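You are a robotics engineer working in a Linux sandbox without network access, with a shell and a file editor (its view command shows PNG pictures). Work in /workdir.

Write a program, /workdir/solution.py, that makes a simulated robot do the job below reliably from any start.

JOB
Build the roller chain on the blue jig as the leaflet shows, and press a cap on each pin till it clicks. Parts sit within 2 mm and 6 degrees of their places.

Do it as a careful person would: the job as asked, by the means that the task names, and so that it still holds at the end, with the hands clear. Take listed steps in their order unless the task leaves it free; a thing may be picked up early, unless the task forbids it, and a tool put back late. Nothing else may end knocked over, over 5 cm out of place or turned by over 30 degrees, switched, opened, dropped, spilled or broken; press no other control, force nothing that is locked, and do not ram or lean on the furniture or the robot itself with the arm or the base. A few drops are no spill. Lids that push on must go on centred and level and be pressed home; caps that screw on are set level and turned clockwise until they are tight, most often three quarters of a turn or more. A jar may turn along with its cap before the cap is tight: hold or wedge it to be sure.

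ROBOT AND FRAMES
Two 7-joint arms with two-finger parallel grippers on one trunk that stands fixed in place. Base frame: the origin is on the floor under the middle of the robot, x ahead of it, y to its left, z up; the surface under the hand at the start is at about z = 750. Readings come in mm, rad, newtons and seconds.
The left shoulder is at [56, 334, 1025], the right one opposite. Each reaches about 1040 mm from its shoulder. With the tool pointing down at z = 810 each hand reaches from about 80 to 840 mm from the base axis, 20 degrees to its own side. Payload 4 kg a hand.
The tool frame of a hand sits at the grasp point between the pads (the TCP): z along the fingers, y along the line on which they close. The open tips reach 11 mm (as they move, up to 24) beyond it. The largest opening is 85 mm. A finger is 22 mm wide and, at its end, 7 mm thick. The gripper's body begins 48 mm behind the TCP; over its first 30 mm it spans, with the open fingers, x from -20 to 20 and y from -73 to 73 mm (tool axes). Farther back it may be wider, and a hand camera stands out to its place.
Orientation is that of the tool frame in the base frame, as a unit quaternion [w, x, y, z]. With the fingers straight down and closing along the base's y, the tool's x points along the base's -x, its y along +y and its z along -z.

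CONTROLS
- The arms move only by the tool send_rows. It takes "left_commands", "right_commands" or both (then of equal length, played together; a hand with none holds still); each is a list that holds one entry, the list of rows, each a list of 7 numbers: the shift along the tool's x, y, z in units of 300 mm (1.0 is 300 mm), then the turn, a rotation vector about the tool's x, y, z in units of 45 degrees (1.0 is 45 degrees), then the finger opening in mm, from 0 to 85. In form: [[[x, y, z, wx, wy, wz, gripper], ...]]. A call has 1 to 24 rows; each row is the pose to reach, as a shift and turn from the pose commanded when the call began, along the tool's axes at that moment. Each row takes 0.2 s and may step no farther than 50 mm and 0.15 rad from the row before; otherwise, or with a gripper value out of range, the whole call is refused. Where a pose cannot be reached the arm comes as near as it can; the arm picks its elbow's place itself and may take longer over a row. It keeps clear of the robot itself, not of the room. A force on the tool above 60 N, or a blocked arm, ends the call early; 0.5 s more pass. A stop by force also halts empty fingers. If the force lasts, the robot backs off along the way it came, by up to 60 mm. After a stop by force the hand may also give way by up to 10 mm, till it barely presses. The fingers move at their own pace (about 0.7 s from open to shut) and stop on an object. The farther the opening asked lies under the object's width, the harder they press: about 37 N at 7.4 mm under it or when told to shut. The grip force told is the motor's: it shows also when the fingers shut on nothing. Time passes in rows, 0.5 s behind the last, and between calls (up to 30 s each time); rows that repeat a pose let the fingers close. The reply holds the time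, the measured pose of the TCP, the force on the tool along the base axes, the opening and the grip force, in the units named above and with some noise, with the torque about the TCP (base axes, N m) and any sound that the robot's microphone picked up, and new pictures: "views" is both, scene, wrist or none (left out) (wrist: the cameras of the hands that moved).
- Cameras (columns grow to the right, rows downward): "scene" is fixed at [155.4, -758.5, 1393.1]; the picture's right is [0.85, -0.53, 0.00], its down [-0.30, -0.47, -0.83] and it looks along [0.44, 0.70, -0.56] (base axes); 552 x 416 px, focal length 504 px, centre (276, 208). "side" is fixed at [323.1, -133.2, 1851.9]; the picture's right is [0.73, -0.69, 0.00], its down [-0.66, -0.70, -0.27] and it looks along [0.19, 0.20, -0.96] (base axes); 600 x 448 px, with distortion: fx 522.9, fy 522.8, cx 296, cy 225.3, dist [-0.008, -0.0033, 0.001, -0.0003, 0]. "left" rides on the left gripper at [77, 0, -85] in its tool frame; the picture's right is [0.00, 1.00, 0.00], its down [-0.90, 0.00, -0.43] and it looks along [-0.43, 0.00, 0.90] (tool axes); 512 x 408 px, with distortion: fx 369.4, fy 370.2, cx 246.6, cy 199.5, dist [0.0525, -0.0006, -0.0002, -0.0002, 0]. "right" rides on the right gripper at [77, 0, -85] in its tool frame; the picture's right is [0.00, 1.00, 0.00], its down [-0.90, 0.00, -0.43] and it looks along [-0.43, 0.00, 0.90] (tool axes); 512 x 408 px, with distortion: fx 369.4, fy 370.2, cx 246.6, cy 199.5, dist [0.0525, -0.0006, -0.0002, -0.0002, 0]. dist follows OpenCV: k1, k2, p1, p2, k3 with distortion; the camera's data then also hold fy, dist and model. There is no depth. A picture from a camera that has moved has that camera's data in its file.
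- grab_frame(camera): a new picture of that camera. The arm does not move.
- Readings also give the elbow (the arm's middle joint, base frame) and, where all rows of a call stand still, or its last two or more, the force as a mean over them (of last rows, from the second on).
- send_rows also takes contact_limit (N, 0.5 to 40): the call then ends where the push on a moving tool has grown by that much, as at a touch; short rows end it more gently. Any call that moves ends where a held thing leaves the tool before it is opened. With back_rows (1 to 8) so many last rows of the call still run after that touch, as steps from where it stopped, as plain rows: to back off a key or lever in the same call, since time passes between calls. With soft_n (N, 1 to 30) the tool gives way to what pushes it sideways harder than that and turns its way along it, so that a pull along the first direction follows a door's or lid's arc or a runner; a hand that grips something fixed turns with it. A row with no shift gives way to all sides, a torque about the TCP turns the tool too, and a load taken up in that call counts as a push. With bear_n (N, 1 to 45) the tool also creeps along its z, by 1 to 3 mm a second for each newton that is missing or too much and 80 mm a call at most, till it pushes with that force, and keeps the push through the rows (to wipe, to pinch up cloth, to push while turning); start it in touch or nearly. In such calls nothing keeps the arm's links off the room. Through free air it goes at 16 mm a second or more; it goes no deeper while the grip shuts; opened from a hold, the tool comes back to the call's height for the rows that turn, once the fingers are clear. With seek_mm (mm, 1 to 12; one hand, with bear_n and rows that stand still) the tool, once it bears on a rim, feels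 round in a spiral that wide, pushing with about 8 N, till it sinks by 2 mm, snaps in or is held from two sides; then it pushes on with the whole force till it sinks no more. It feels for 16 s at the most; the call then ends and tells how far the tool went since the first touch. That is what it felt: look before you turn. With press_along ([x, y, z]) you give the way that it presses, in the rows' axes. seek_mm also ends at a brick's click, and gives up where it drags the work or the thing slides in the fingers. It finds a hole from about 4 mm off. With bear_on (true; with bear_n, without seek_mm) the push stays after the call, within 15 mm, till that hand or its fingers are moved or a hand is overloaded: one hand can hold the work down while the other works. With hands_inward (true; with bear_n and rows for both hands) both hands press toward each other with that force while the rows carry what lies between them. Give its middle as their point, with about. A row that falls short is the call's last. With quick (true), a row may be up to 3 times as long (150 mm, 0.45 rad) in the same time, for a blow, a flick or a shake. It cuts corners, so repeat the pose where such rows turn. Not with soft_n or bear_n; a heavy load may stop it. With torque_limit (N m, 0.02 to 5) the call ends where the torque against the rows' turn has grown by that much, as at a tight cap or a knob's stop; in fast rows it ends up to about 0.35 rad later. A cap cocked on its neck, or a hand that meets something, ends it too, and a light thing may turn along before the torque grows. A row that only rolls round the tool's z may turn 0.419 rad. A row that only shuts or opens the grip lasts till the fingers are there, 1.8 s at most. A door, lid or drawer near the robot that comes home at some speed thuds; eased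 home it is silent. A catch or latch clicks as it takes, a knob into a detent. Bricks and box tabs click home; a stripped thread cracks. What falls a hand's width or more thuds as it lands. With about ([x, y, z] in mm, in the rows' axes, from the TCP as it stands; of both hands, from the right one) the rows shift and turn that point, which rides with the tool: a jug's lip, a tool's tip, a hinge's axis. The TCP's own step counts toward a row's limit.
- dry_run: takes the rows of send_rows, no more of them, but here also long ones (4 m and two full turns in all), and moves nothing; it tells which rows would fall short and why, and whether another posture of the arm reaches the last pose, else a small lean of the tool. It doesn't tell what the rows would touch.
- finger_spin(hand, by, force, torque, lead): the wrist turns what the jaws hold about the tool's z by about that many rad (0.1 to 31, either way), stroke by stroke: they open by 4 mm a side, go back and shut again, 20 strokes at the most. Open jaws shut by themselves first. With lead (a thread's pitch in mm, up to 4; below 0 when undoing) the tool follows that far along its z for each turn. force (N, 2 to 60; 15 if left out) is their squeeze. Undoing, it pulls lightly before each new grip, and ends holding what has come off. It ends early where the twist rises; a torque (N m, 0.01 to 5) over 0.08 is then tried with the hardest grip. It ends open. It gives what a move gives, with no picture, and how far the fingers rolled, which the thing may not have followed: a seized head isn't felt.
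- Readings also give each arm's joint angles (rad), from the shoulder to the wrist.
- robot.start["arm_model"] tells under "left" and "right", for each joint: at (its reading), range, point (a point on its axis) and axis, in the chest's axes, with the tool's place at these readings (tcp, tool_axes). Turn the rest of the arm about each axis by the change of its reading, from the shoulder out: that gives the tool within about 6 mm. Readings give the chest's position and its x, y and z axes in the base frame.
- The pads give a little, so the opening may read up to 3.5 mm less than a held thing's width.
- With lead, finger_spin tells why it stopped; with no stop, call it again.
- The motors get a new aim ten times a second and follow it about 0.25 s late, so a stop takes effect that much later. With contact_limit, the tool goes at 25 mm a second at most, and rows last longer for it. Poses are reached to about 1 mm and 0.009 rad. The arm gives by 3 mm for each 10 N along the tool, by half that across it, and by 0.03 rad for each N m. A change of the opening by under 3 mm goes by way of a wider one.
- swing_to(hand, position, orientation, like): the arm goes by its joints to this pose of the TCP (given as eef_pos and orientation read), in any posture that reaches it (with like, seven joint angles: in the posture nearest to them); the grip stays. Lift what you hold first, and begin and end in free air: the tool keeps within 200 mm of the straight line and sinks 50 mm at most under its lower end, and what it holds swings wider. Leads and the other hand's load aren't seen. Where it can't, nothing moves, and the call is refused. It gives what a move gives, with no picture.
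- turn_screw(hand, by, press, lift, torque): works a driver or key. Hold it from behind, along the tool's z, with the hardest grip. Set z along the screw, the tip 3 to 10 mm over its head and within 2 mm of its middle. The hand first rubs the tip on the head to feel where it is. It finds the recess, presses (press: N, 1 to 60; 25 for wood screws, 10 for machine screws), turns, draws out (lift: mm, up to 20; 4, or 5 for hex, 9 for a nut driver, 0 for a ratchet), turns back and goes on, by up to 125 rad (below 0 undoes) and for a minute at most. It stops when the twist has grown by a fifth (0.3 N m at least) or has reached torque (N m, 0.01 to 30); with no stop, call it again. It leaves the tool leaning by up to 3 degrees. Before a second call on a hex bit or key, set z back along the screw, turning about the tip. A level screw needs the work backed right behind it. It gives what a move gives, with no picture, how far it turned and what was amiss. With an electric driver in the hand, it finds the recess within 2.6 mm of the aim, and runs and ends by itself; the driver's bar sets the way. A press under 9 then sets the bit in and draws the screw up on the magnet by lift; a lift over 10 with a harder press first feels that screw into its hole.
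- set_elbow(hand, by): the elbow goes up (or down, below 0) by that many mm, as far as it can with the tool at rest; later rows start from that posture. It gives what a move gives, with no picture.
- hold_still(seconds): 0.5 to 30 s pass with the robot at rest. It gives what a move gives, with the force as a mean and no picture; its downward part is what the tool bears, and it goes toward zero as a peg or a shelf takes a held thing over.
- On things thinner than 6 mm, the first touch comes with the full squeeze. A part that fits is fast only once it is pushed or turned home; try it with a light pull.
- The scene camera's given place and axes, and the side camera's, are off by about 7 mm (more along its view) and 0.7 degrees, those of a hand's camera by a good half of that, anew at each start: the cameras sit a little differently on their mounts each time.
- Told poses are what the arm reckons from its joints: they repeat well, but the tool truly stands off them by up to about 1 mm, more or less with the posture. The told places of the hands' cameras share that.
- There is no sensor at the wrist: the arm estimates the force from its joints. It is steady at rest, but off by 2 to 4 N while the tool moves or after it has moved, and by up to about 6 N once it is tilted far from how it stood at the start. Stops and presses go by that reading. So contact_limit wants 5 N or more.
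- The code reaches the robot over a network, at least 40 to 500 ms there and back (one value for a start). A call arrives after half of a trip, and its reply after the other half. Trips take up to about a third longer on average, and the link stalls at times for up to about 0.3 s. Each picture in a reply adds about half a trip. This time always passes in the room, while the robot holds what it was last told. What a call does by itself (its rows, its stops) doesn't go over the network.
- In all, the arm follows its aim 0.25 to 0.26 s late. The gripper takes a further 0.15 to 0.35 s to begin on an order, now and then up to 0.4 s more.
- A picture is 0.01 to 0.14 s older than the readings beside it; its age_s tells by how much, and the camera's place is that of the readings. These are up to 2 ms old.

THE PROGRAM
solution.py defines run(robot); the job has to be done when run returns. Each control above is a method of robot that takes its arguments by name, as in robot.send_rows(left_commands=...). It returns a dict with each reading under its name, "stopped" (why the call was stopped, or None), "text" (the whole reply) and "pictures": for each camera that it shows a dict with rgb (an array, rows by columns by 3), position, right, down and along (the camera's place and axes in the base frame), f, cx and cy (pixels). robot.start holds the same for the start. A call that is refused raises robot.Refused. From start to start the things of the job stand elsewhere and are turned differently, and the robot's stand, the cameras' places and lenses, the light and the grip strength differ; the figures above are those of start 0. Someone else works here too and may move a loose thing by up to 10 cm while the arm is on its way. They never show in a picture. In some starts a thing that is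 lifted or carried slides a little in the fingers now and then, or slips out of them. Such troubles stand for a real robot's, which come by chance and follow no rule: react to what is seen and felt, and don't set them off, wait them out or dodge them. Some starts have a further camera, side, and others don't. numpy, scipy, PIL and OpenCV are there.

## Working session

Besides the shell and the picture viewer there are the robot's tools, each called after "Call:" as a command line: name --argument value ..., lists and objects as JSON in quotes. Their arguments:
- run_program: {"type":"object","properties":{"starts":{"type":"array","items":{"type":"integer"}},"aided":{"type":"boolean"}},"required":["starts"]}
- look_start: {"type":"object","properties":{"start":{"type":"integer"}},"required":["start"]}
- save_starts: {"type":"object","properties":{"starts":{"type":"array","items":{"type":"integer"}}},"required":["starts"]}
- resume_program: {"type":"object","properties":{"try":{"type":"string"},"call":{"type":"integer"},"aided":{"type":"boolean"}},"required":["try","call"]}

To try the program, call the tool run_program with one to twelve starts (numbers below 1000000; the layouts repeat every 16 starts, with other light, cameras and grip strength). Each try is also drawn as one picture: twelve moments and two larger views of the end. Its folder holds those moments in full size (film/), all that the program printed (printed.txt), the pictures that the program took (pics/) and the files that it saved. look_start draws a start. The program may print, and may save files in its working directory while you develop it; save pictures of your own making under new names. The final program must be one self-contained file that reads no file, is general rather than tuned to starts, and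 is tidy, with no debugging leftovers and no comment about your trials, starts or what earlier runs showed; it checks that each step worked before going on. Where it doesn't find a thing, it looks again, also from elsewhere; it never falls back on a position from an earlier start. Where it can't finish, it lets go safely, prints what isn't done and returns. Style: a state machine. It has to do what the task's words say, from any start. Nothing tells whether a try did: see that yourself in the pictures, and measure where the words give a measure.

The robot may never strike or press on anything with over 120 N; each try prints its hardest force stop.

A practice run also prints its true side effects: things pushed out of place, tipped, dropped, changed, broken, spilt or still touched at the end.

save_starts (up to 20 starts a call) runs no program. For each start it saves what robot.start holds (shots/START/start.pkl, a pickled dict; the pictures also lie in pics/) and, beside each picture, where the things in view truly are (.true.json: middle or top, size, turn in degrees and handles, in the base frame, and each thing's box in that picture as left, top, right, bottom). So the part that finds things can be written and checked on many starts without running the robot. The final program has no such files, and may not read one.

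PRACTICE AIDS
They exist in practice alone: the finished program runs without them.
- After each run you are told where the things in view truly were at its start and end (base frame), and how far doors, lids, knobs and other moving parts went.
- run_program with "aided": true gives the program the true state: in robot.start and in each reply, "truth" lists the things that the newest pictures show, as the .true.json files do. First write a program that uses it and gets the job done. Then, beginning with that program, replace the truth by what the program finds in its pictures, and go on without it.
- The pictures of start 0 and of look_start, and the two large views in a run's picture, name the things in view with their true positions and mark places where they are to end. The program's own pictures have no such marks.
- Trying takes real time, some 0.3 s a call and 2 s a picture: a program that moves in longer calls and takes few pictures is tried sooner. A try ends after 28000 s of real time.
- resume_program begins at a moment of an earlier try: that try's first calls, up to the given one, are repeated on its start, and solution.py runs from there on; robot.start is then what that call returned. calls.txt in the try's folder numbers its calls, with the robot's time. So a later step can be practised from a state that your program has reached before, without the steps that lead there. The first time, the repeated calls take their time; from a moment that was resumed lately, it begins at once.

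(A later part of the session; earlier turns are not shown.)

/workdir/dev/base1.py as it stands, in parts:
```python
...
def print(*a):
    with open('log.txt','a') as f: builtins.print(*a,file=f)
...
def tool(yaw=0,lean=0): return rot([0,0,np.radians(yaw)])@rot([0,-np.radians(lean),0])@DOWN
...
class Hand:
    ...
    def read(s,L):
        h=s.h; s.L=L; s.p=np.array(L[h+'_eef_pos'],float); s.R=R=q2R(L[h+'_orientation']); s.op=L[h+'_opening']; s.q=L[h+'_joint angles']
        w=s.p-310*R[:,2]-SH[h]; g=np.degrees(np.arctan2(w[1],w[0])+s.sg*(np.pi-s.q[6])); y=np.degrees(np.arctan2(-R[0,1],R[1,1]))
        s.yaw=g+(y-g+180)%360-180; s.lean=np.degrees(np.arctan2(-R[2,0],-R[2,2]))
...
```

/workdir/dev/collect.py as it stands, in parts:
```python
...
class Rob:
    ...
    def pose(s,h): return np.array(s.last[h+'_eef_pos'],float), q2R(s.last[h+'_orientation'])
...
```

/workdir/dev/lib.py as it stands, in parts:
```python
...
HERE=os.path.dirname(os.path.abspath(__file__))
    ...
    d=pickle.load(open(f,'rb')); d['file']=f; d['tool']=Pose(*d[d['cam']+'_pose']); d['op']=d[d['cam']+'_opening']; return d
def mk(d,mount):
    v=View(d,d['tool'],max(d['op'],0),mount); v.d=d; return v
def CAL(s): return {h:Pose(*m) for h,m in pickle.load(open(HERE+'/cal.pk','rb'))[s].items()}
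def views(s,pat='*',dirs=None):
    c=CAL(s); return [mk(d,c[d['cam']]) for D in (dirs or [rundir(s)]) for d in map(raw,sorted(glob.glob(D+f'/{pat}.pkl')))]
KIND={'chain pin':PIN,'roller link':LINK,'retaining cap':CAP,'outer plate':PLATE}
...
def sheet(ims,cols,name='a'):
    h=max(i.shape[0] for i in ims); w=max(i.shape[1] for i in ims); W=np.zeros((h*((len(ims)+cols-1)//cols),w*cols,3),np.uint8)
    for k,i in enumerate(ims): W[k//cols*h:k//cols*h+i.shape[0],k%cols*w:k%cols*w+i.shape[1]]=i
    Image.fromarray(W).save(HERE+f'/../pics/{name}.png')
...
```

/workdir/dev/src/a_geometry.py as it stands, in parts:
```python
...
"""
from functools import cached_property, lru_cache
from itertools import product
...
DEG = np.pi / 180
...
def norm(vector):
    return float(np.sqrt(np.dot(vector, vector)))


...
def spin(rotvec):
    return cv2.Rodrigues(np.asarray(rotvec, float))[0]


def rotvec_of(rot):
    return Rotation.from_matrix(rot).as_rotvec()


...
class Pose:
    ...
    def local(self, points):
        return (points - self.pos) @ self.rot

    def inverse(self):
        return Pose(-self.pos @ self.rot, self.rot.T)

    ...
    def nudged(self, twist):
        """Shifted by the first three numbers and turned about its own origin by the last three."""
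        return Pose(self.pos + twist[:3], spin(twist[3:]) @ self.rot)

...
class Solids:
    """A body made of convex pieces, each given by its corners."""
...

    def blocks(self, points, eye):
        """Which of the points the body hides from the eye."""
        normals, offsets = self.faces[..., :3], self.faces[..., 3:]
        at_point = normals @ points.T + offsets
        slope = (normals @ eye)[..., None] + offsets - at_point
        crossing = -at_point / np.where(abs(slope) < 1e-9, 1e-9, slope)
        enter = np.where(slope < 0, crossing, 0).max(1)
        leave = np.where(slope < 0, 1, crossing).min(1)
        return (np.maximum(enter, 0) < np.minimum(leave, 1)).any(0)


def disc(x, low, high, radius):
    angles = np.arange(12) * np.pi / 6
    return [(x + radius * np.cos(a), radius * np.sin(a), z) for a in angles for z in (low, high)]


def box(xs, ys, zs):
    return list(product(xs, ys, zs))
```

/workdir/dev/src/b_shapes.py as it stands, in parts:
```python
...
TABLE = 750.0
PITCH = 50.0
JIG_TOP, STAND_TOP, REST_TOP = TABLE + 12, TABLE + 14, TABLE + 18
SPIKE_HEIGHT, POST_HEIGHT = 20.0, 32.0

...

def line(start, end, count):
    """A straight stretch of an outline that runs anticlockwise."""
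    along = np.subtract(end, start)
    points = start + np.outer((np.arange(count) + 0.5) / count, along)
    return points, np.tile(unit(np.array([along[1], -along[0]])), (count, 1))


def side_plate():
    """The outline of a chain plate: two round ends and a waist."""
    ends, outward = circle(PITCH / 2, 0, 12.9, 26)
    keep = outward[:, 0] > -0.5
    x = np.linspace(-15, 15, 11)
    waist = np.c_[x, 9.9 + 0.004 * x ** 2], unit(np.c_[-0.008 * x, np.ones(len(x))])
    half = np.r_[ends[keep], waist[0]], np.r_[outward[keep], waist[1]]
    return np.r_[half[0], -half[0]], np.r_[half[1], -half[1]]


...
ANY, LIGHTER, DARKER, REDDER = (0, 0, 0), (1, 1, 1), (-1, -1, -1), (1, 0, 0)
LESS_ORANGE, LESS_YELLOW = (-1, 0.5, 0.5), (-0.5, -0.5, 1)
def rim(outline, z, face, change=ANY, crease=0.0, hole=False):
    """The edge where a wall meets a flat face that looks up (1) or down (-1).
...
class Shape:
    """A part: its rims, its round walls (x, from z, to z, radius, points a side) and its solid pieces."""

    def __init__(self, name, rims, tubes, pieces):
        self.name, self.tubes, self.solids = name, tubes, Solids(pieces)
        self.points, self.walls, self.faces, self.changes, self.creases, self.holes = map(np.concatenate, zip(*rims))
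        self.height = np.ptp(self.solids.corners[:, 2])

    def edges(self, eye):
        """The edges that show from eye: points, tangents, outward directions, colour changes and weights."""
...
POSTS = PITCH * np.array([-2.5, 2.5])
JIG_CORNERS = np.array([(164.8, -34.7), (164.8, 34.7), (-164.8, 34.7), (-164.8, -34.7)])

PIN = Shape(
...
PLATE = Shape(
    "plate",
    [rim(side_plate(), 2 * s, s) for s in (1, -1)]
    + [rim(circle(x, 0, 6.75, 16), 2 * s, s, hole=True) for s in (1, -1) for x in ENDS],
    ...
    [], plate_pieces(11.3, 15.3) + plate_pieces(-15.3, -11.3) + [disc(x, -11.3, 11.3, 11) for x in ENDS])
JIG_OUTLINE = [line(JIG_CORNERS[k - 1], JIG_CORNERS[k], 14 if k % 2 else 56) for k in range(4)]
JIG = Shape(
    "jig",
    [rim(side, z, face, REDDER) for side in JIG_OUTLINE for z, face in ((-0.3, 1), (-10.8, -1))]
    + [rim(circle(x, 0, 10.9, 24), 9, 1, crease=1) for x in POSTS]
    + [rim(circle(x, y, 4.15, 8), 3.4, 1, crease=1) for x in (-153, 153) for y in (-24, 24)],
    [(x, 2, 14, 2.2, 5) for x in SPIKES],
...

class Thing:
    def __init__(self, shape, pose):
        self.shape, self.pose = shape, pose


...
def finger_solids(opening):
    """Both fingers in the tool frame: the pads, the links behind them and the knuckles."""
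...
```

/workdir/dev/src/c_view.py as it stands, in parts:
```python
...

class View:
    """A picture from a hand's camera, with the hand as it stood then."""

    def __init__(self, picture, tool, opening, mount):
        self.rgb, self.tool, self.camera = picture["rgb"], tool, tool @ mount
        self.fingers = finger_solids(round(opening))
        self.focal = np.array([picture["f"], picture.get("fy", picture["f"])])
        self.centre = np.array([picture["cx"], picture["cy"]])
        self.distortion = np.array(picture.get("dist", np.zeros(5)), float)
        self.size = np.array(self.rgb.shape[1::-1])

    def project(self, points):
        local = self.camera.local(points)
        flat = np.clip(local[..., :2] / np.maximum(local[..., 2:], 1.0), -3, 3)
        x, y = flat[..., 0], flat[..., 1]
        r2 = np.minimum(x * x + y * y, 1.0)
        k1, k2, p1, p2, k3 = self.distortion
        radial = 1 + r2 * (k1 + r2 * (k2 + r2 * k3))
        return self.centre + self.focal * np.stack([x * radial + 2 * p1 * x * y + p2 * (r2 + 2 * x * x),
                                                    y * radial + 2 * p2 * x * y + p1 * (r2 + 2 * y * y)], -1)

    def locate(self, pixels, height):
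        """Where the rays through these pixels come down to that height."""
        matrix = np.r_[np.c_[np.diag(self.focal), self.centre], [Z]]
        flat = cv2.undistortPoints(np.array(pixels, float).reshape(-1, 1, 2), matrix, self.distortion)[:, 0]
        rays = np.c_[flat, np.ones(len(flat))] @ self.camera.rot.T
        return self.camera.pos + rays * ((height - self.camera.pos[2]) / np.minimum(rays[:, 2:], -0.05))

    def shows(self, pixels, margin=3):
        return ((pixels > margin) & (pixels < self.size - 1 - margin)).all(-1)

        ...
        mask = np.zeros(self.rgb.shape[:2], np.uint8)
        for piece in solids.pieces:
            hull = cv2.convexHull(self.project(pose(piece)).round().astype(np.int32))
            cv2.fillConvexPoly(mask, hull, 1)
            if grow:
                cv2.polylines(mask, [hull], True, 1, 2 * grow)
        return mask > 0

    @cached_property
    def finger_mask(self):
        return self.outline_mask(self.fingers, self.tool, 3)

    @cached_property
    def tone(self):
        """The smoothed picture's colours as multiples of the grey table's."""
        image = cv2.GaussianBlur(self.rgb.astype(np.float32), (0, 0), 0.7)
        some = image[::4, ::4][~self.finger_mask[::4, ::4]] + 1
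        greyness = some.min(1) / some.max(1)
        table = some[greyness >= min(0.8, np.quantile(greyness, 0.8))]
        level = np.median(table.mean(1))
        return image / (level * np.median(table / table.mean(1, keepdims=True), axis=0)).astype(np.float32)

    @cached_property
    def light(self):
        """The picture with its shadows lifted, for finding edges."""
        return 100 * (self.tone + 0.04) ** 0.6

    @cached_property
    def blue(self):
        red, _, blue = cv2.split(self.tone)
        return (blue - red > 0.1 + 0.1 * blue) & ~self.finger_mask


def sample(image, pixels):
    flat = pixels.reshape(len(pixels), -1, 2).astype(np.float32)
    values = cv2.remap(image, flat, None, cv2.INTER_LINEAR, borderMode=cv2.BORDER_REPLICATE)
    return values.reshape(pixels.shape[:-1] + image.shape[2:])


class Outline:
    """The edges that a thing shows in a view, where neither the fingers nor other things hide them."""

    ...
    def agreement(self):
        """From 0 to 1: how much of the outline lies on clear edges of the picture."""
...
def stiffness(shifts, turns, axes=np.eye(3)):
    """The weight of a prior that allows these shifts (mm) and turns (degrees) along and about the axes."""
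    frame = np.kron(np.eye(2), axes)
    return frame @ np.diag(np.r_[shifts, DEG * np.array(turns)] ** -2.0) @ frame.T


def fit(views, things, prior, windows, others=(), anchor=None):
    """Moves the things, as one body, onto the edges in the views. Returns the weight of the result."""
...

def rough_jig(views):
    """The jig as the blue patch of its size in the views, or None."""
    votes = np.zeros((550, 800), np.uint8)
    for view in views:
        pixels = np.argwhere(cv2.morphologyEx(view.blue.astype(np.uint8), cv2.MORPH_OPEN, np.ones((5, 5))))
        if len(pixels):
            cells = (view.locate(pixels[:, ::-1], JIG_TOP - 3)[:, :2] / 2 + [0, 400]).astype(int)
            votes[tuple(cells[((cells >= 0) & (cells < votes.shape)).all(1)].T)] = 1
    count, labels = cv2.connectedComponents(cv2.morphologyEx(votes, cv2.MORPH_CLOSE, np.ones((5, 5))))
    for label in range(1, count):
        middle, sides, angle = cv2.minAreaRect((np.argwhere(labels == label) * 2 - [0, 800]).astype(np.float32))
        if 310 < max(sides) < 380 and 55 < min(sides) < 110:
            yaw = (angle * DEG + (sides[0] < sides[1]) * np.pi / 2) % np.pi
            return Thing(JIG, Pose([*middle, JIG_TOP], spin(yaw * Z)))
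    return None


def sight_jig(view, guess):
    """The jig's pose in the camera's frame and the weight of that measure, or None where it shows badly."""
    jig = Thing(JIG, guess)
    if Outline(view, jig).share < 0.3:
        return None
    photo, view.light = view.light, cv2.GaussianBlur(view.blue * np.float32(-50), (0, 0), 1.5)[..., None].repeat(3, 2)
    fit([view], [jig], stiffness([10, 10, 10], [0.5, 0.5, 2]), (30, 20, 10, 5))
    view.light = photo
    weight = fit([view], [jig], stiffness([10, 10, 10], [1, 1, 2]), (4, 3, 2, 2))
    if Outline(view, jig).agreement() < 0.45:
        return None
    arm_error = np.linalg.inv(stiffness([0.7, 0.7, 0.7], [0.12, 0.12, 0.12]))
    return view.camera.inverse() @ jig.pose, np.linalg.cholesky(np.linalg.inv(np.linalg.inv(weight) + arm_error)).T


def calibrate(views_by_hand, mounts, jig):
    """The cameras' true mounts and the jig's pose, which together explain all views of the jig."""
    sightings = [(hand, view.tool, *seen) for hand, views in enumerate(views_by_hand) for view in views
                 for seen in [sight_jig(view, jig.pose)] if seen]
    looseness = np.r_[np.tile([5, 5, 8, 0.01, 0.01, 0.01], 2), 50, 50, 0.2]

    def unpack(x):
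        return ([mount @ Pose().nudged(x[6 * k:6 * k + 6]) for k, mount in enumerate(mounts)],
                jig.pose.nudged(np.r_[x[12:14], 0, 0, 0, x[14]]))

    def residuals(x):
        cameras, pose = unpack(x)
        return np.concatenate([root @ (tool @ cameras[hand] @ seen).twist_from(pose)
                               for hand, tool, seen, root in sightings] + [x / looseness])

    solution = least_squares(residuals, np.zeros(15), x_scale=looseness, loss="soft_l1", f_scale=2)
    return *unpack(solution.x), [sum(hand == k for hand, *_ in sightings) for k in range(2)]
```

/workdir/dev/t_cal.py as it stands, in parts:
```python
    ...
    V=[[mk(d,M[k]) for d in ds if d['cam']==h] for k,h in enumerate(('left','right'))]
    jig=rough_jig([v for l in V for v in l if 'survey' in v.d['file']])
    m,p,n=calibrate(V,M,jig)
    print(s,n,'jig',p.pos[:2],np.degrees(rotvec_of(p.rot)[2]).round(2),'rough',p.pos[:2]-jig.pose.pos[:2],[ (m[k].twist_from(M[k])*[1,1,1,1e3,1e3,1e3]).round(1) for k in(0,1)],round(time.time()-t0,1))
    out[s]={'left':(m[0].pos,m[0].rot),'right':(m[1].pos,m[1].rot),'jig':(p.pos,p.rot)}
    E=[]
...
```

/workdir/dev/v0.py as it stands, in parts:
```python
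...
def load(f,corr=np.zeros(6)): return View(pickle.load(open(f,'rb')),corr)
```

View /workdir/pics/a.png

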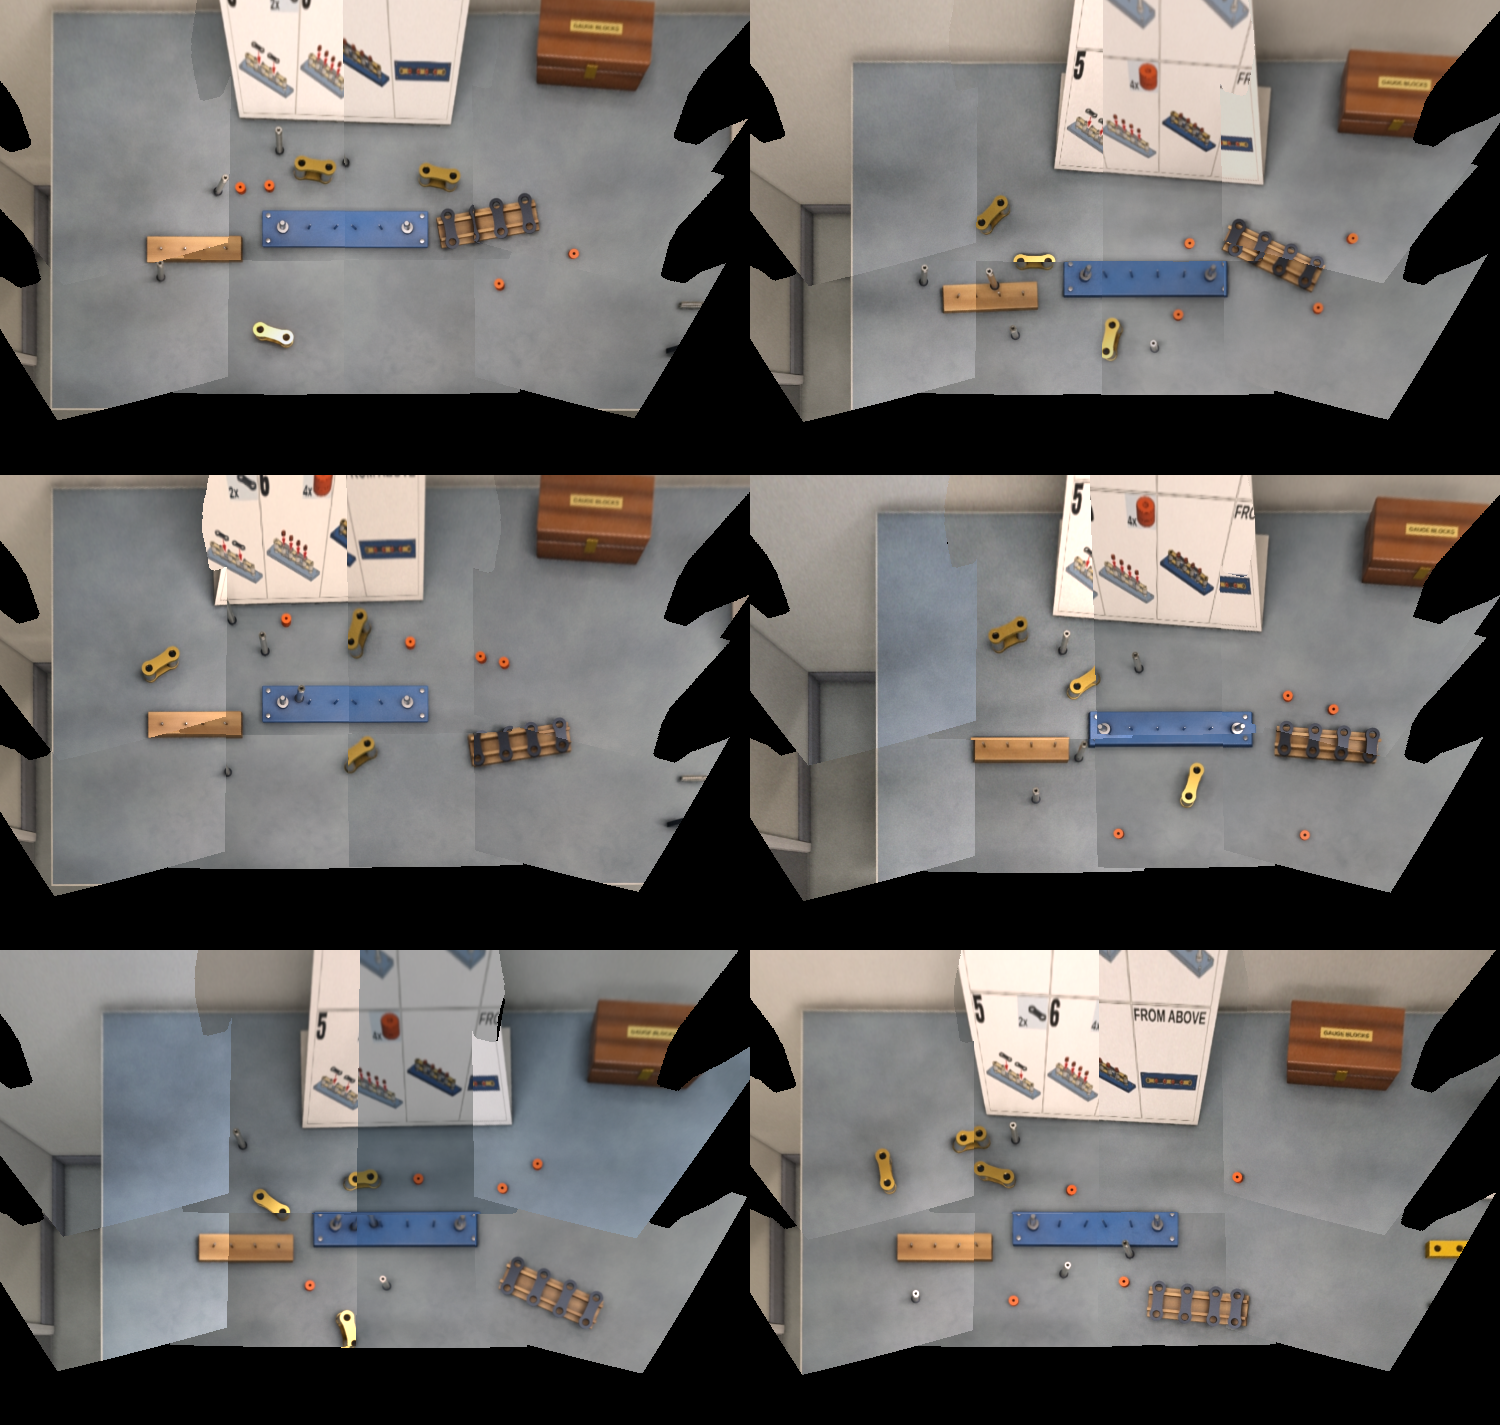

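```bash
cd /workdir/dev; cat > t8.py <<'E'
from lib import *
from scipy.optimize import minimize
ims=[]
for s,x0,y0 in((9,790,-125),(2,745,-125),(0,858,10)):
    V=[v for v in views(s,'*survey') if v.tool.pos[0]>550 and abs(v.tool.pos[1])<200]
    def warp(v,p,u,w):
        P=Pose([p[0],y0,750],spin(p[1]*DEG*Z)@spin(p[2]*DEG*Y))(np.stack([0*u,u,w],-1)); px=v.project(P)
        return sample(v.tone,px),v.shows(px)&(sample(v.finger_mask.astype(np.float32),px)<.1)
    u,w=np.meshgrid(np.arange(-190,190,2.),np.arange(10,250,2.))
    def cost(p):
        (a,ma),(b,mb)=[warp(v,p,u,w) for v in V]; m=ma&mb
        a=cv2.GaussianBlur(a,(0,0),1.5);b=cv2.GaussianBlur(b,(0,0),1.5)
        return -np.corrcoef(a[m].ravel(),b[m].ravel())[0,1] if m.sum()>500 else 0
    r=min((minimize(cost,[x0,0,l],method='Nelder-Mead',options=dict(initial_simplex=np.r_[[[0,0,0]],np.diag([8,2,5])]+[x0,0,l])) for l in(15,30,45)),key=lambda r:r.fun); print(s,r.x,r.fun)
    u,w=np.meshgrid(np.arange(260,-260,-1.5),np.arange(340,-20,-1.5)); ims+=[np.clip(warp(v,r.x,u,w)[0]*140,0,255).astype(np.uint8) for v in V]
# boards, rectified at their tops
for s,name,z in((3,'pin stand',764),(3,'plate rest',768),(3,'plate rest',762)):
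    c=[(norm(v.camera.pos-t['centre']),k,v,t) for k,v in enumerate(views(s)) for t in v.d['truth'] if t['name']==name and v.shows(v.project(Pose(t['centre'],spin(t['yaw']*DEG*Z))([(90,0,0),(-90,0,0)]))).all()]
    if not c: print('none',name); continue
    _,_,v,t=min(c); print(t,Pose(t['centre'],spin(t['yaw']*DEG*Z)).local(v.camera.pos))
    u,w=np.meshgrid(np.arange(-110,110,1/3),np.arange(40,-40,-1/3)); im=np.clip(sample(v.tone,v.project(Pose([*t['centre'][:2],z],spin(t['yaw']*DEG*Z))(np.stack([u,w,0*u],-1))))*160,0,255).astype(np.uint8)
    im[::30,::3]=255; im[::3,::30]=255; ims.append(im)
sheet(ims[:6],6); sheet(ims[6:],3,'b')
for s in(0,12):
    print([ (v.d['cam'][0],np.median(v.rgb[:250].reshape(-1,3),0).astype(int).tolist()) for v in views(s)][:24])
E
python3 t8.py
```

```text
9 [788.56  -0.44  36.31] -0.9873408742483291
2 [752.18  -4.39  22.73] -0.9468479599064138
0 [848.42  -1.61  30.28] -0.9903053643532977
{'name': 'pin stand', 'centre': [550.0, 210.0, 763.0], 'size': [190.0, 50.0, 26.0], 'yaw': -90.0, 'tilt': 0, 'foot_top_z': [750.0, 776.0]} [ 78.15 146.63 180.42]
{'name': 'plate rest', 'centre': [673.0, -362.0, 759.0], 'size': [200.0, 60.0, 18.0], 'yaw': -57.0, 'tilt': 0, 'foot_top_z': [750.0, 768.0]} [ 30.99  73.39 177.65]
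{'name': 'plate rest', 'centre': [673.0, -362.0, 759.0], 'size': [200.0, 60.0, 18.0], 'yaw': -57.0, 'tilt': 0, 'foot_top_z': [750.0, 768.0]} [ 30.99  73.39 177.65]
[('l', [118, 116, 109]), ('r', [133, 136, 131]), ('l', [105, 104, 96]), ('r', [126, 127, 130]), ('l', [121, 118, 116]), ('r', [119, 121, 115]), ('l', [147, 145, 139]), ('r', [125, 127, 121]), ('l', [100, 99, 92]), ('r', [130, 132, 125]), ('l', [103, 102, 94]), ('r', [126, 128, 121]), ('l', [125, 123, 120]), ('l', [85, 92, 95]), ('l', [106, 104, 102]), ('l', [88, 88, 87]), ('l', [81, 82, 83]), ('l', [111, 108, 100]), ('l', [138, 134, 124]), ('l', [112, 111, 105]), ('l', [99, 98, 91]), ('l', [98, 98, 90]), ('l', [93, 92, 85]), ('l', [104, 96, 84])]
[('l', [98, 112, 115]), ('r', [105, 123, 134]), ('l', [82, 94, 99]), ('r', [107, 125, 134]), ('l', [89, 103, 109]), ('r', [101, 118, 126]), ('l', [97, 109, 120]), ('r', [116, 136, 146]), ('l', [88, 102, 110]), ('r', [122, 142, 152]), ('l', [91, 105, 113]), ('r', [110, 129, 138]), ('l', [112, 129, 143]), ('l', [81, 103, 121]), ('l', [94, 109, 125]), ('l', [108, 126, 146]), ('l', [90, 116, 129]), ('l', [84, 102, 117]), ('l', [86, 109, 121]), ('l', [94, 109, 117]), ('l', [94, 106, 111]), ('l', [86, 100, 103]), ('l', [75, 87, 94]), ('r', [96, 113, 130])]
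```

View /workdir/pics/a.png

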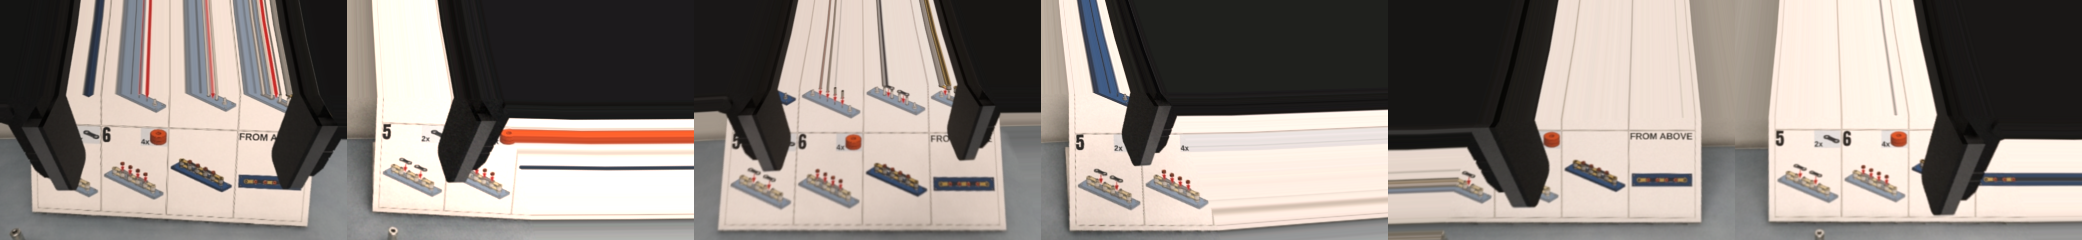

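View /workdir/pics/b.png

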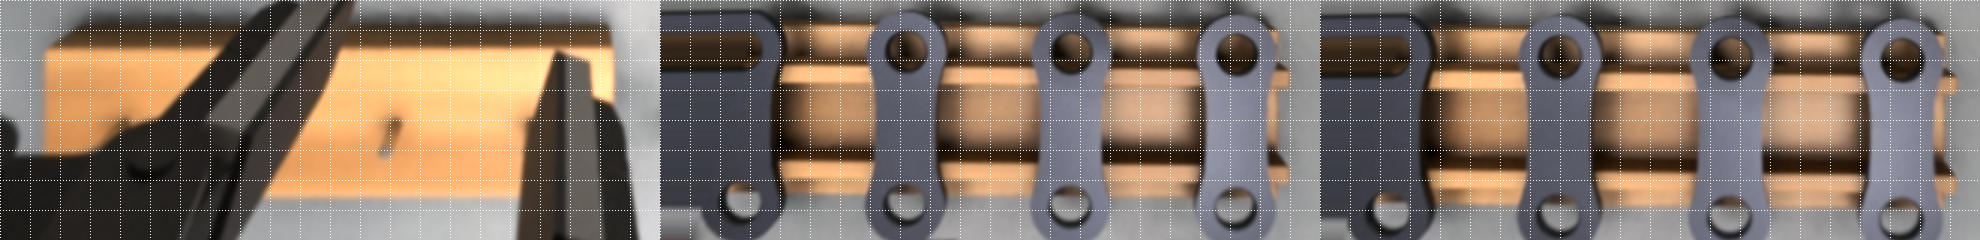

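```bash
cd /workdir/dev; python3 - <<'E'
p='src/c_view.py'; s=open(p).read()
a=s.index('class View:'); b=s.index('    def project')
s=s[:a]+'''class View:
    """A picture from a hand's camera, with the hand as it stood, the camera's mount and its colour for the table."""

    def __init__(self, picture, tool, opening, mount, grey):
        self.picture, self.tool, self.opening, self.grey = picture, tool, opening, grey
        self.rgb, self.camera, self.fingers = picture["rgb"], tool @ mount, finger_solids(round(opening))
        self.focal = np.array([picture["f"], picture.get("fy", picture["f"])])
        self.centre = np.array([picture["cx"], picture["cy"]])
        self.distortion = np.array(picture.get("dist", np.zeros(5)), float)
        self.size = np.array(self.rgb.shape[1::-1])

'''+s[b:]
a=s.index('    @cached_property\n    def tone'); b=s.index('def sample')
s=s[:a]+'''    @cached_property
    def tone(self):
        """The smoothed picture's colours as multiples of the table's."""
        return cv2.GaussianBlur(self.rgb / np.float32(self.grey), (0, 0), 0.7)

    @cached_property
    def light(self):
        """The picture with its shadows lifted, for finding edges."""
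        return 100 * (self.tone + 0.04) ** 0.6

    @cached_property
    def slopes(self):
        """How strongly the picture changes along each of eight directions."""
        dx, dy = (cv2.Sobel(self.light, -1, *order, scale=0.125) for order in ((1, 0), (0, 1)))
        return np.array([np.linalg.norm(dx * np.float32(np.cos(a)) + dy * np.float32(np.sin(a)), axis=2)
                         for a in np.arange(8) * np.pi / 8])

    @cached_property
    def tints(self):
        """Masks of the colours that tell the things apart."""
        red, green, blue = cv2.split(np.log(cv2.GaussianBlur(self.tone, (0, 0), 1.0) + 0.03))
        warm, yellow = red - green, green - blue
        masks = {"blue": warm + yellow < -0.45,
                 "orange": (warm > 0.45) & (yellow > 0.1),
                 "yellow": (yellow > 0.3) & (yellow > 1.95 * warm),
                 "wood": (warm > 0.17) & (warm < 0.45) & (yellow > 0.7 * warm) & (yellow < 1.8 * warm),
                 "slate": (abs(warm) < 0.15) & (yellow > -0.3) & (yellow + 0.15 * green < -0.08),
                 "steel": cv2.dilate(self.slopes.max(0), np.ones((7, 7))) > 5,
                 "table": (abs(warm) < 0.1) & (abs(yellow) < 0.12) & (green > -1.0) & (green < 0.35)}
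        return {name: mask & ~self.finger_mask for name, mask in masks.items()}


'''+s[b:]
a=s.index('def rough_jig'); b=s.index('def calibrate')
s=s[:a]+'''def table_grey(views):
    """A camera's colour for the table, from where its views show the table in front of the robot."""
    spots = np.array(box(np.arange(300, 650, 7.0), np.arange(-350, 350, 7.0), [TABLE]))
    colours = []
    for view in views:
        pixels = view.project(spots)
        columns, rows = pixels[view.shows(pixels)].astype(int).T
        colours.append(view.rgb[rows, columns][~view.finger_mask[rows, columns]])
    return np.maximum(np.median(np.concatenate(colours), axis=0), 1)


def patches(views, shape):
    """Poses for a board of this shape: the patches of its colour and size in the views."""
    length, width = np.ptp(shape.solids.corners[:, :2], axis=0)
    votes = np.zeros((550, 800), np.uint8)
    for view in views:
        mask = cv2.morphologyEx(view.tints[shape.tint].astype(np.uint8), cv2.MORPH_OPEN, np.ones((5, 5)))
        if mask.any():
            cells = (view.locate(np.argwhere(mask)[:, ::-1], TABLE + 10)[:, :2] / 2 + [0, 400]).astype(int)
            votes[tuple(cells[((cells >= 0) & (cells < votes.shape)).all(1)].T)] = 1
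    count, labels = cv2.connectedComponents(cv2.dilate(votes, round_kernel(10)))
    for label in range(1, count):
        cells = np.argwhere((labels == label) & (votes > 0))
        middle, sides, angle = cv2.minAreaRect((cells * 2 - [-1, 799]).astype(np.float32))
        if -45 < max(sides) - length < 50 and -20 < min(sides) - width < 40:
            yaw = (angle * DEG + (sides[0] < sides[1]) * np.pi / 2) % np.pi
            yield Pose([*middle, TABLE - shape.solids.corners[:, 2].min()], spin(yaw * Z))


def sight_jig(view, guess):
    """The jig's pose in the camera's frame and the weight of that measure, or None where it shows badly."""
    jig = Thing(JIG, guess)
    if Outline(view, jig).share < 0.3:
        return None
    patch = copy(view)
    patch.light = cv2.GaussianBlur(view.tints["blue"] * np.float32(-50), (0, 0), 1.5)[..., None].repeat(3, 2)
    fit([patch], [jig], stiffness([10, 10, 10], [0.5, 0.5, 2]), (30, 20, 10, 5))
    weight = fit([view], [jig], stiffness([10, 10, 10], [1, 1, 2]), (4, 3, 2, 2))
    if Outline(view, jig).agreement() < 0.45:
        return None
    arm_error = np.linalg.inv(stiffness([0.7, 0.7, 0.7], [0.12, 0.12, 0.12]))
    return view.camera.inverse() @ jig.pose, np.linalg.cholesky(np.linalg.inv(np.linalg.inv(weight) + arm_error)).T


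'''+s[b:]
s=s.replace('def sample(image','''def round_kernel(radius):
    return cv2.getStructuringElement(cv2.MORPH_ELLIPSE, (2 * round(radius) + 1,) * 2)


def sample(image''')
s=s.replace("sight_jig(view, jig.pose)","sight_jig(view, guess)").replace("def calibrate(views_by_hand, mounts, jig)","def calibrate(views_by_hand, mounts, guess)").replace("jig.pose.nudged(np.r_[x[12:14]","guess.nudged(np.r_[x[12:14]")
open(p,'w').write(s)

p='src/a_geometry.py'; s=open(p).read()
s=s.replace("from functools import","from copy import copy\nfrom functools import")
s=s.replace('''    def blocks(self''','''    def depth(self, points):
        """How deep the deepest of the points lies in the body; below 0 where all are outside."""
        return -(self.faces[..., :3] @ points.T + self.faces[..., 3:]).max(1).min()

    def blocks(self''')
open(p,'w').write(s)

p='src/b_shapes.py'; s=open(p).read()
s=s.replace('JIG_TOP, STAND_TOP, REST_TOP = TABLE + 12, TABLE + 14, TABLE + 18\n','')
s=s.replace('''    def __init__(self, name, rims, tubes, pieces):
        self.name, self.tubes, self.solids = name, tubes, Solids(pieces)''','''    def __init__(self, name, tint, rims, tubes, pieces):
        self.name, self.tint, self.tubes, self.solids = name, tint, tubes, Solids(pieces)''')
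s=s.replace('    "pin",\n','    "pin", "steel",\n').replace('    "cap",\n','    "cap", "orange",\n').replace('    "plate",\n','    "plate", "slate",\n').replace('    "link",\n','    "link", "yellow",\n').replace('    "jig",\n','    "jig", "blue",\n')
s=s.replace('JIG_CORNERS = np.array([(164.8, -34.7), (164.8, 34.7), (-164.8, 34.7), (-164.8, -34.7)])\n','STAND_SPIKES = 45 * np.array([-1.5, -0.5, 0.5, 1.5])\n')
s=s.replace('JIG_OUTLINE = [line(JIG_CORNERS[k - 1], JIG_CORNERS[k], 14 if k % 2 else 56) for k in range(4)]\n','')
s=s.replace('[rim(side, z, face, REDDER) for side in JIG_OUTLINE for z, face in ((-0.3, 1), (-10.8, -1))]','[rim(rectangle(164.8, 34.7, 5.5), z, face, REDDER) for z, face in ((-0.3, 1), (-10.8, -1))]')
a=s.index('def line('); b=s.index('def side_plate')
s=s[:a]+'''def rectangle(half_x, half_y, step, y=0.0):
    xs, ys = (np.linspace(-half, half, 2 * round(2 * half / step) + 1)[1::2] for half in (half_x, half_y))
    sides = [(x, y + s * half_y, 0, s) for s in (1, -1) for x in xs]
    sides += [(s * half_x, y + along, s, 0) for s in (1, -1) for along in ys]
    return np.hsplit(np.array(sides), 2)


'''+s[b:]
s=s.replace('''

class Thing:''','''STAND = Shape(
    "pin stand", "wood",
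    [rim(rectangle(95, 25, 6), z, face, LESS_ORANGE, 0.5) for z, face in ((0, 1), (-14, -1))],
    [(x, 2, 10, 2, 3) for x in STAND_SPIKES],
    [box((-95, 95), (-25, 25), (-14, 0))] + [disc(x, 0, 12, 2) for x in STAND_SPIKES])
REST = Shape(
    "plate rest", "wood",
    [rim(rectangle(100, 30, 6), z, face, LESS_ORANGE, 0.5) for z, face in ((0, 1), (-8, -1))]
    + [rim(rectangle(100, 3, 6, y), 10, 1, crease=1) for y in (-16, 16)],
    [], [box((-100, 100), (-30, 30), (-8, 0))] + [box((-100, 100), (y - 3, y + 3), (0, 10)) for y in (-16, 16)])


class Thing:''')
open(p,'w').write(s)

p='lib.py'; s=open(p).read()
s=s.replace("def mk(d,mount):\n    v=View(d,d['tool'],max(d['op'],0),mount)","def mk(d,mount,grey=(1,1,1)):\n    v=View(d,d['tool'],max(d['op'],0),mount,grey)")
s=s.replace("def CAL(s): return {h:Pose(*m) for h,m in pickle.load(open(HERE+'/cal.pk','rb'))[s].items()}","def CAL(s): return {h:(m if h.startswith('g') else Pose(*m)) for h,m in pickle.load(open(HERE+'/cal.pk','rb'))[s].items()}")
s=s.replace("mk(d,c[d['cam']])","mk(d,c[d['cam']],c['g'+d['cam']])")
open(p,'w').write(s)
p='t_cal.py'; s=open(p).read()
s=s.replace("    jig=rough_jig([v for l in V for v in l if 'survey' in v.d['file']])\n    m,p,n=calibrate(V,M,jig)","    G=[table_grey([v for v in l if 'survey' in v.d['file']]) for l in V]; V=[[mk(v.d,M[k],G[k]) for v in l] for k,l in enumerate(V)]\n    J=list(patches([v for l in V for v in l if 'survey' in v.d['file']],JIG)); print(len(J),end=' '); jig=Thing(JIG,J[0])\n    m,p,n=calibrate(V,M,jig.pose)")
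s=s.replace("'jig':(p.pos,p.rot)}","'jig':(p.pos,p.rot),'gleft':G[0],'gright':G[1]}")
open(p,'w').write(s)
E
python3 t_cal.py | cut -c1-90 | paste - -; cat > t9.py <<'E'
from lib import *
ims=[]
COL=dict(table=(90,90,90),blue=(0,80,255),orange=(255,60,0),yellow=(255,255,0),wood=(170,120,60),slate=(200,0,255))
for s in map(int,sys.argv[1:]):
    for v in views(s,'*survey')[1::2]:
        im=np.zeros_like(v.rgb)
        for k,c in COL.items(): im[v.tints[k]]=c
        ims.append(im)
sheet(ims,4)
E
python3 t9.py 0 5 12 14; python3 - <<'E'
import sys; sys.path.insert(0,'/workdir/dev')
from lib import *
for s in range(16):
    if s==10: continue
    V=views(s,'*survey'); T={t['name']:t['centre'][:2]+[t['yaw']%180] for v in views(s) for t in v.d['truth'] if t['name'] in('pin stand','plate rest')}
    print(s,[np.r_[p.pos[:2],rotvec_of(p.rot)[2]/DEG].round() for p in patches(V,REST)],T)
E
```

```text
1 0 [4, 5] jig [639.87  10.36] 89.8 rough [ 2.3  -2.66] [array([-2.3, -4.1,  2.1,  7.3, -1	    rms [0.33 0.67 0.47] agree 0.75 0.77
1 1 [5, 6] jig [640.33 -90.44] 89.9 rough [0.02 1.57] [array([ 2.4,  0.5,  0.4,  2.1, -0.4	    rms [0.67 0.89 0.67] agree 0.63 0.71
1 2 [4, 5] jig [540.11 -90.28] 90.02 rough [2.74 2.73] [array([ 0.4,  0.1,  3.4, -5.6, -6.	    rms [0.36 1.05 1.61] agree 0.54 0.7
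1 3 [3, 5] jig [589.72 -89.67] 89.95 rough [2.41 3.37] [array([ 0.7,  0.2,  0.2,  1.5, -5.	    rms [0.32 0.42 0.76] agree 0.67 0.71
1 4 [4, 4] jig [539.96 -40.12] 89.96 rough [5.96 0.88] [array([-0.3, -0.9, -0.5,  5.2, -7.	    rms [0.3  0.73 0.66] agree 0.66 0.73
1 5 [4, 5] jig [639.91  10.33] 90.17 rough [4.92 4.35] [array([-2.5,  0.7,  3. , -5.6, -4.	    rms [0.57 0.45 0.54] agree 0.72 0.77
1 6 [4, 5] jig [590.51 -40.5 ] 89.97 rough [6.51 0.5 ] [array([ -2.8,   1.9,   5.7,  -3.5,	    rms [0.88 1.12 0.72] agree 0.69 0.74
1 7 [5, 5] jig [640.05 -39.86] 89.98 rough [ 2.05 -2.86] [array([-0.5, -0.6, -2.7, -2.7, -	    rms [0.39 0.41 0.68] agree 0.73 0.77
1 8 [4, 5] jig [640.33 -39.19] 90.03 rough [3.33 0.81] [array([-3.9,  0.8, -2.1, -6.2, -9.	    rms [0.64 0.77 0.81] agree 0.67 0.75
1 9 [4, 6] jig [ 590.21 -139.57] 90.14 rough [ 3.21 -0.57] [array([ 5.7,  0.6, -2.6, -0.4,	    rms [0.45 0.51 0.6 ] agree 0.73 0.78
1 11 [5, 6] jig [640.06 -89.58] 90.04 rough [4.06 2.42] [array([-3.6,  2.3,  0.6,  7.2,  1	    rms [0.61 0.76 0.66] agree 0.68 0.75
1 12 [4, 5] jig [540.22 -90.27] 90.15 rough [-1.25 -1.09] [array([ 3.8, -1.4,  2.8,  3.7, 	    rms [0.42 0.93 0.94] agree 0.63 0.69
1 13 [5, 5] jig [590.03 -40.07] 90.05 rough [5.03 1.93] [array([-0.4,  0.4, -2.6,  6.4, -7	    rms [0.34 0.6  0.59] agree 0.72 0.77
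1 14 [3, 4] jig [540.56  10.01] 89.71 rough [-1.44  1.01] [array([ 2. ,  4.6, -0.6, -0.3, 	    rms [0.38 0.55 0.5 ] agree 0.68 0.74
1 15 [4, 5] jig [590.     9.58] 90.05 rough [-3.48  3.91] [array([ 0.3,  2. , -1.4, -1.4, 	    rms [0.31 0.36 0.49] agree 0.7 0.74
0 [array([600., 311.,  90.]), array([ 647., -272.,  100.])] {'pin stand': [600.0, 310.0, 90.0], 'plate rest': [652.0, -275.0, 100.0]}
1 [array([599., 209.,  90.]), array([ 631., -389.,   84.])] {'pin stand': [600.0, 210.0, 90.0], 'plate rest': [635.0, -389.0, 84.0]}
2 [array([509., 220.,  92.]), array([ 583., -343.,   64.])] {'pin stand': [502.0, 221.0, 92.0], 'plate rest': [585.0, -344.0, 65.0]}
3 [array([550., 209.,  90.]), array([ 669., -363.,  122.])] {'pin stand': [550.0, 210.0, 90.0], 'plate rest': [673.0, -362.0, 123.0]}
4 [array([ 466., -372.,   57.]), array([499., 258.,  91.])] {'pin stand': [500.0, 260.0, 90.0], 'plate rest': [468.0, -374.0, 57.0]}
5 [array([ 559., -338.,   99.]), array([599., 310.,  90.])] {'pin stand': [600.0, 310.0, 90.0], 'plate rest': [561.0, -338.0, 99.0]}
6 [array([ 449., -258.,   57.]), array([549., 258.,  90.])] {'plate rest': [450.0, -258.0, 57.0], 'pin stand': [550.0, 260.0, 90.0]}
7 [array([ 565., -294.,  111.]), array([600., 258.,  90.])] {'plate rest': [566.0, -294.0, 111.0], 'pin stand': [600.0, 260.0, 90.0]}
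8 [array([600., 260.,  90.]), array([ 617., -321.,   89.])] {'pin stand': [600.0, 260.0, 90.0], 'plate rest': [619.0, -322.0, 88.0]}
9 [array([ 558., -450.,   85.]), array([550., 160.,  90.])] {'pin stand': [550.0, 160.0, 90.0], 'plate rest': [560.0, -450.0, 85.0]}
11 [array([599., 209.,  90.]), array([ 667., -394.,  105.])] {'pin stand': [600.0, 210.0, 90.0], 'plate rest': [671.0, -395.0, 105.0]}
12 [array([ 409., -399.,   66.]), array([499., 209.,  90.])] {'pin stand': [500.0, 210.0, 90.0], 'plate rest': [410.0, -400.0, 66.0]}
13 [array([ 549., -359.,  100.]), array([549., 258.,  90.])] {'pin stand': [550.0, 260.0, 90.0], 'plate rest': [551.0, -359.0, 100.0]}
14 [array([ 387., -195.,   85.]), array([501., 310.,  90.])] {'plate rest': [387.0, -197.0, 85.0], 'pin stand': [500.0, 310.0, 90.0]}
15 [array([549., 310.,  90.]), array([ 574., -316.,   93.])] {'pin stand': [550.0, 310.0, 90.0], 'plate rest': [577.0, -315.0, 93.0]}
```

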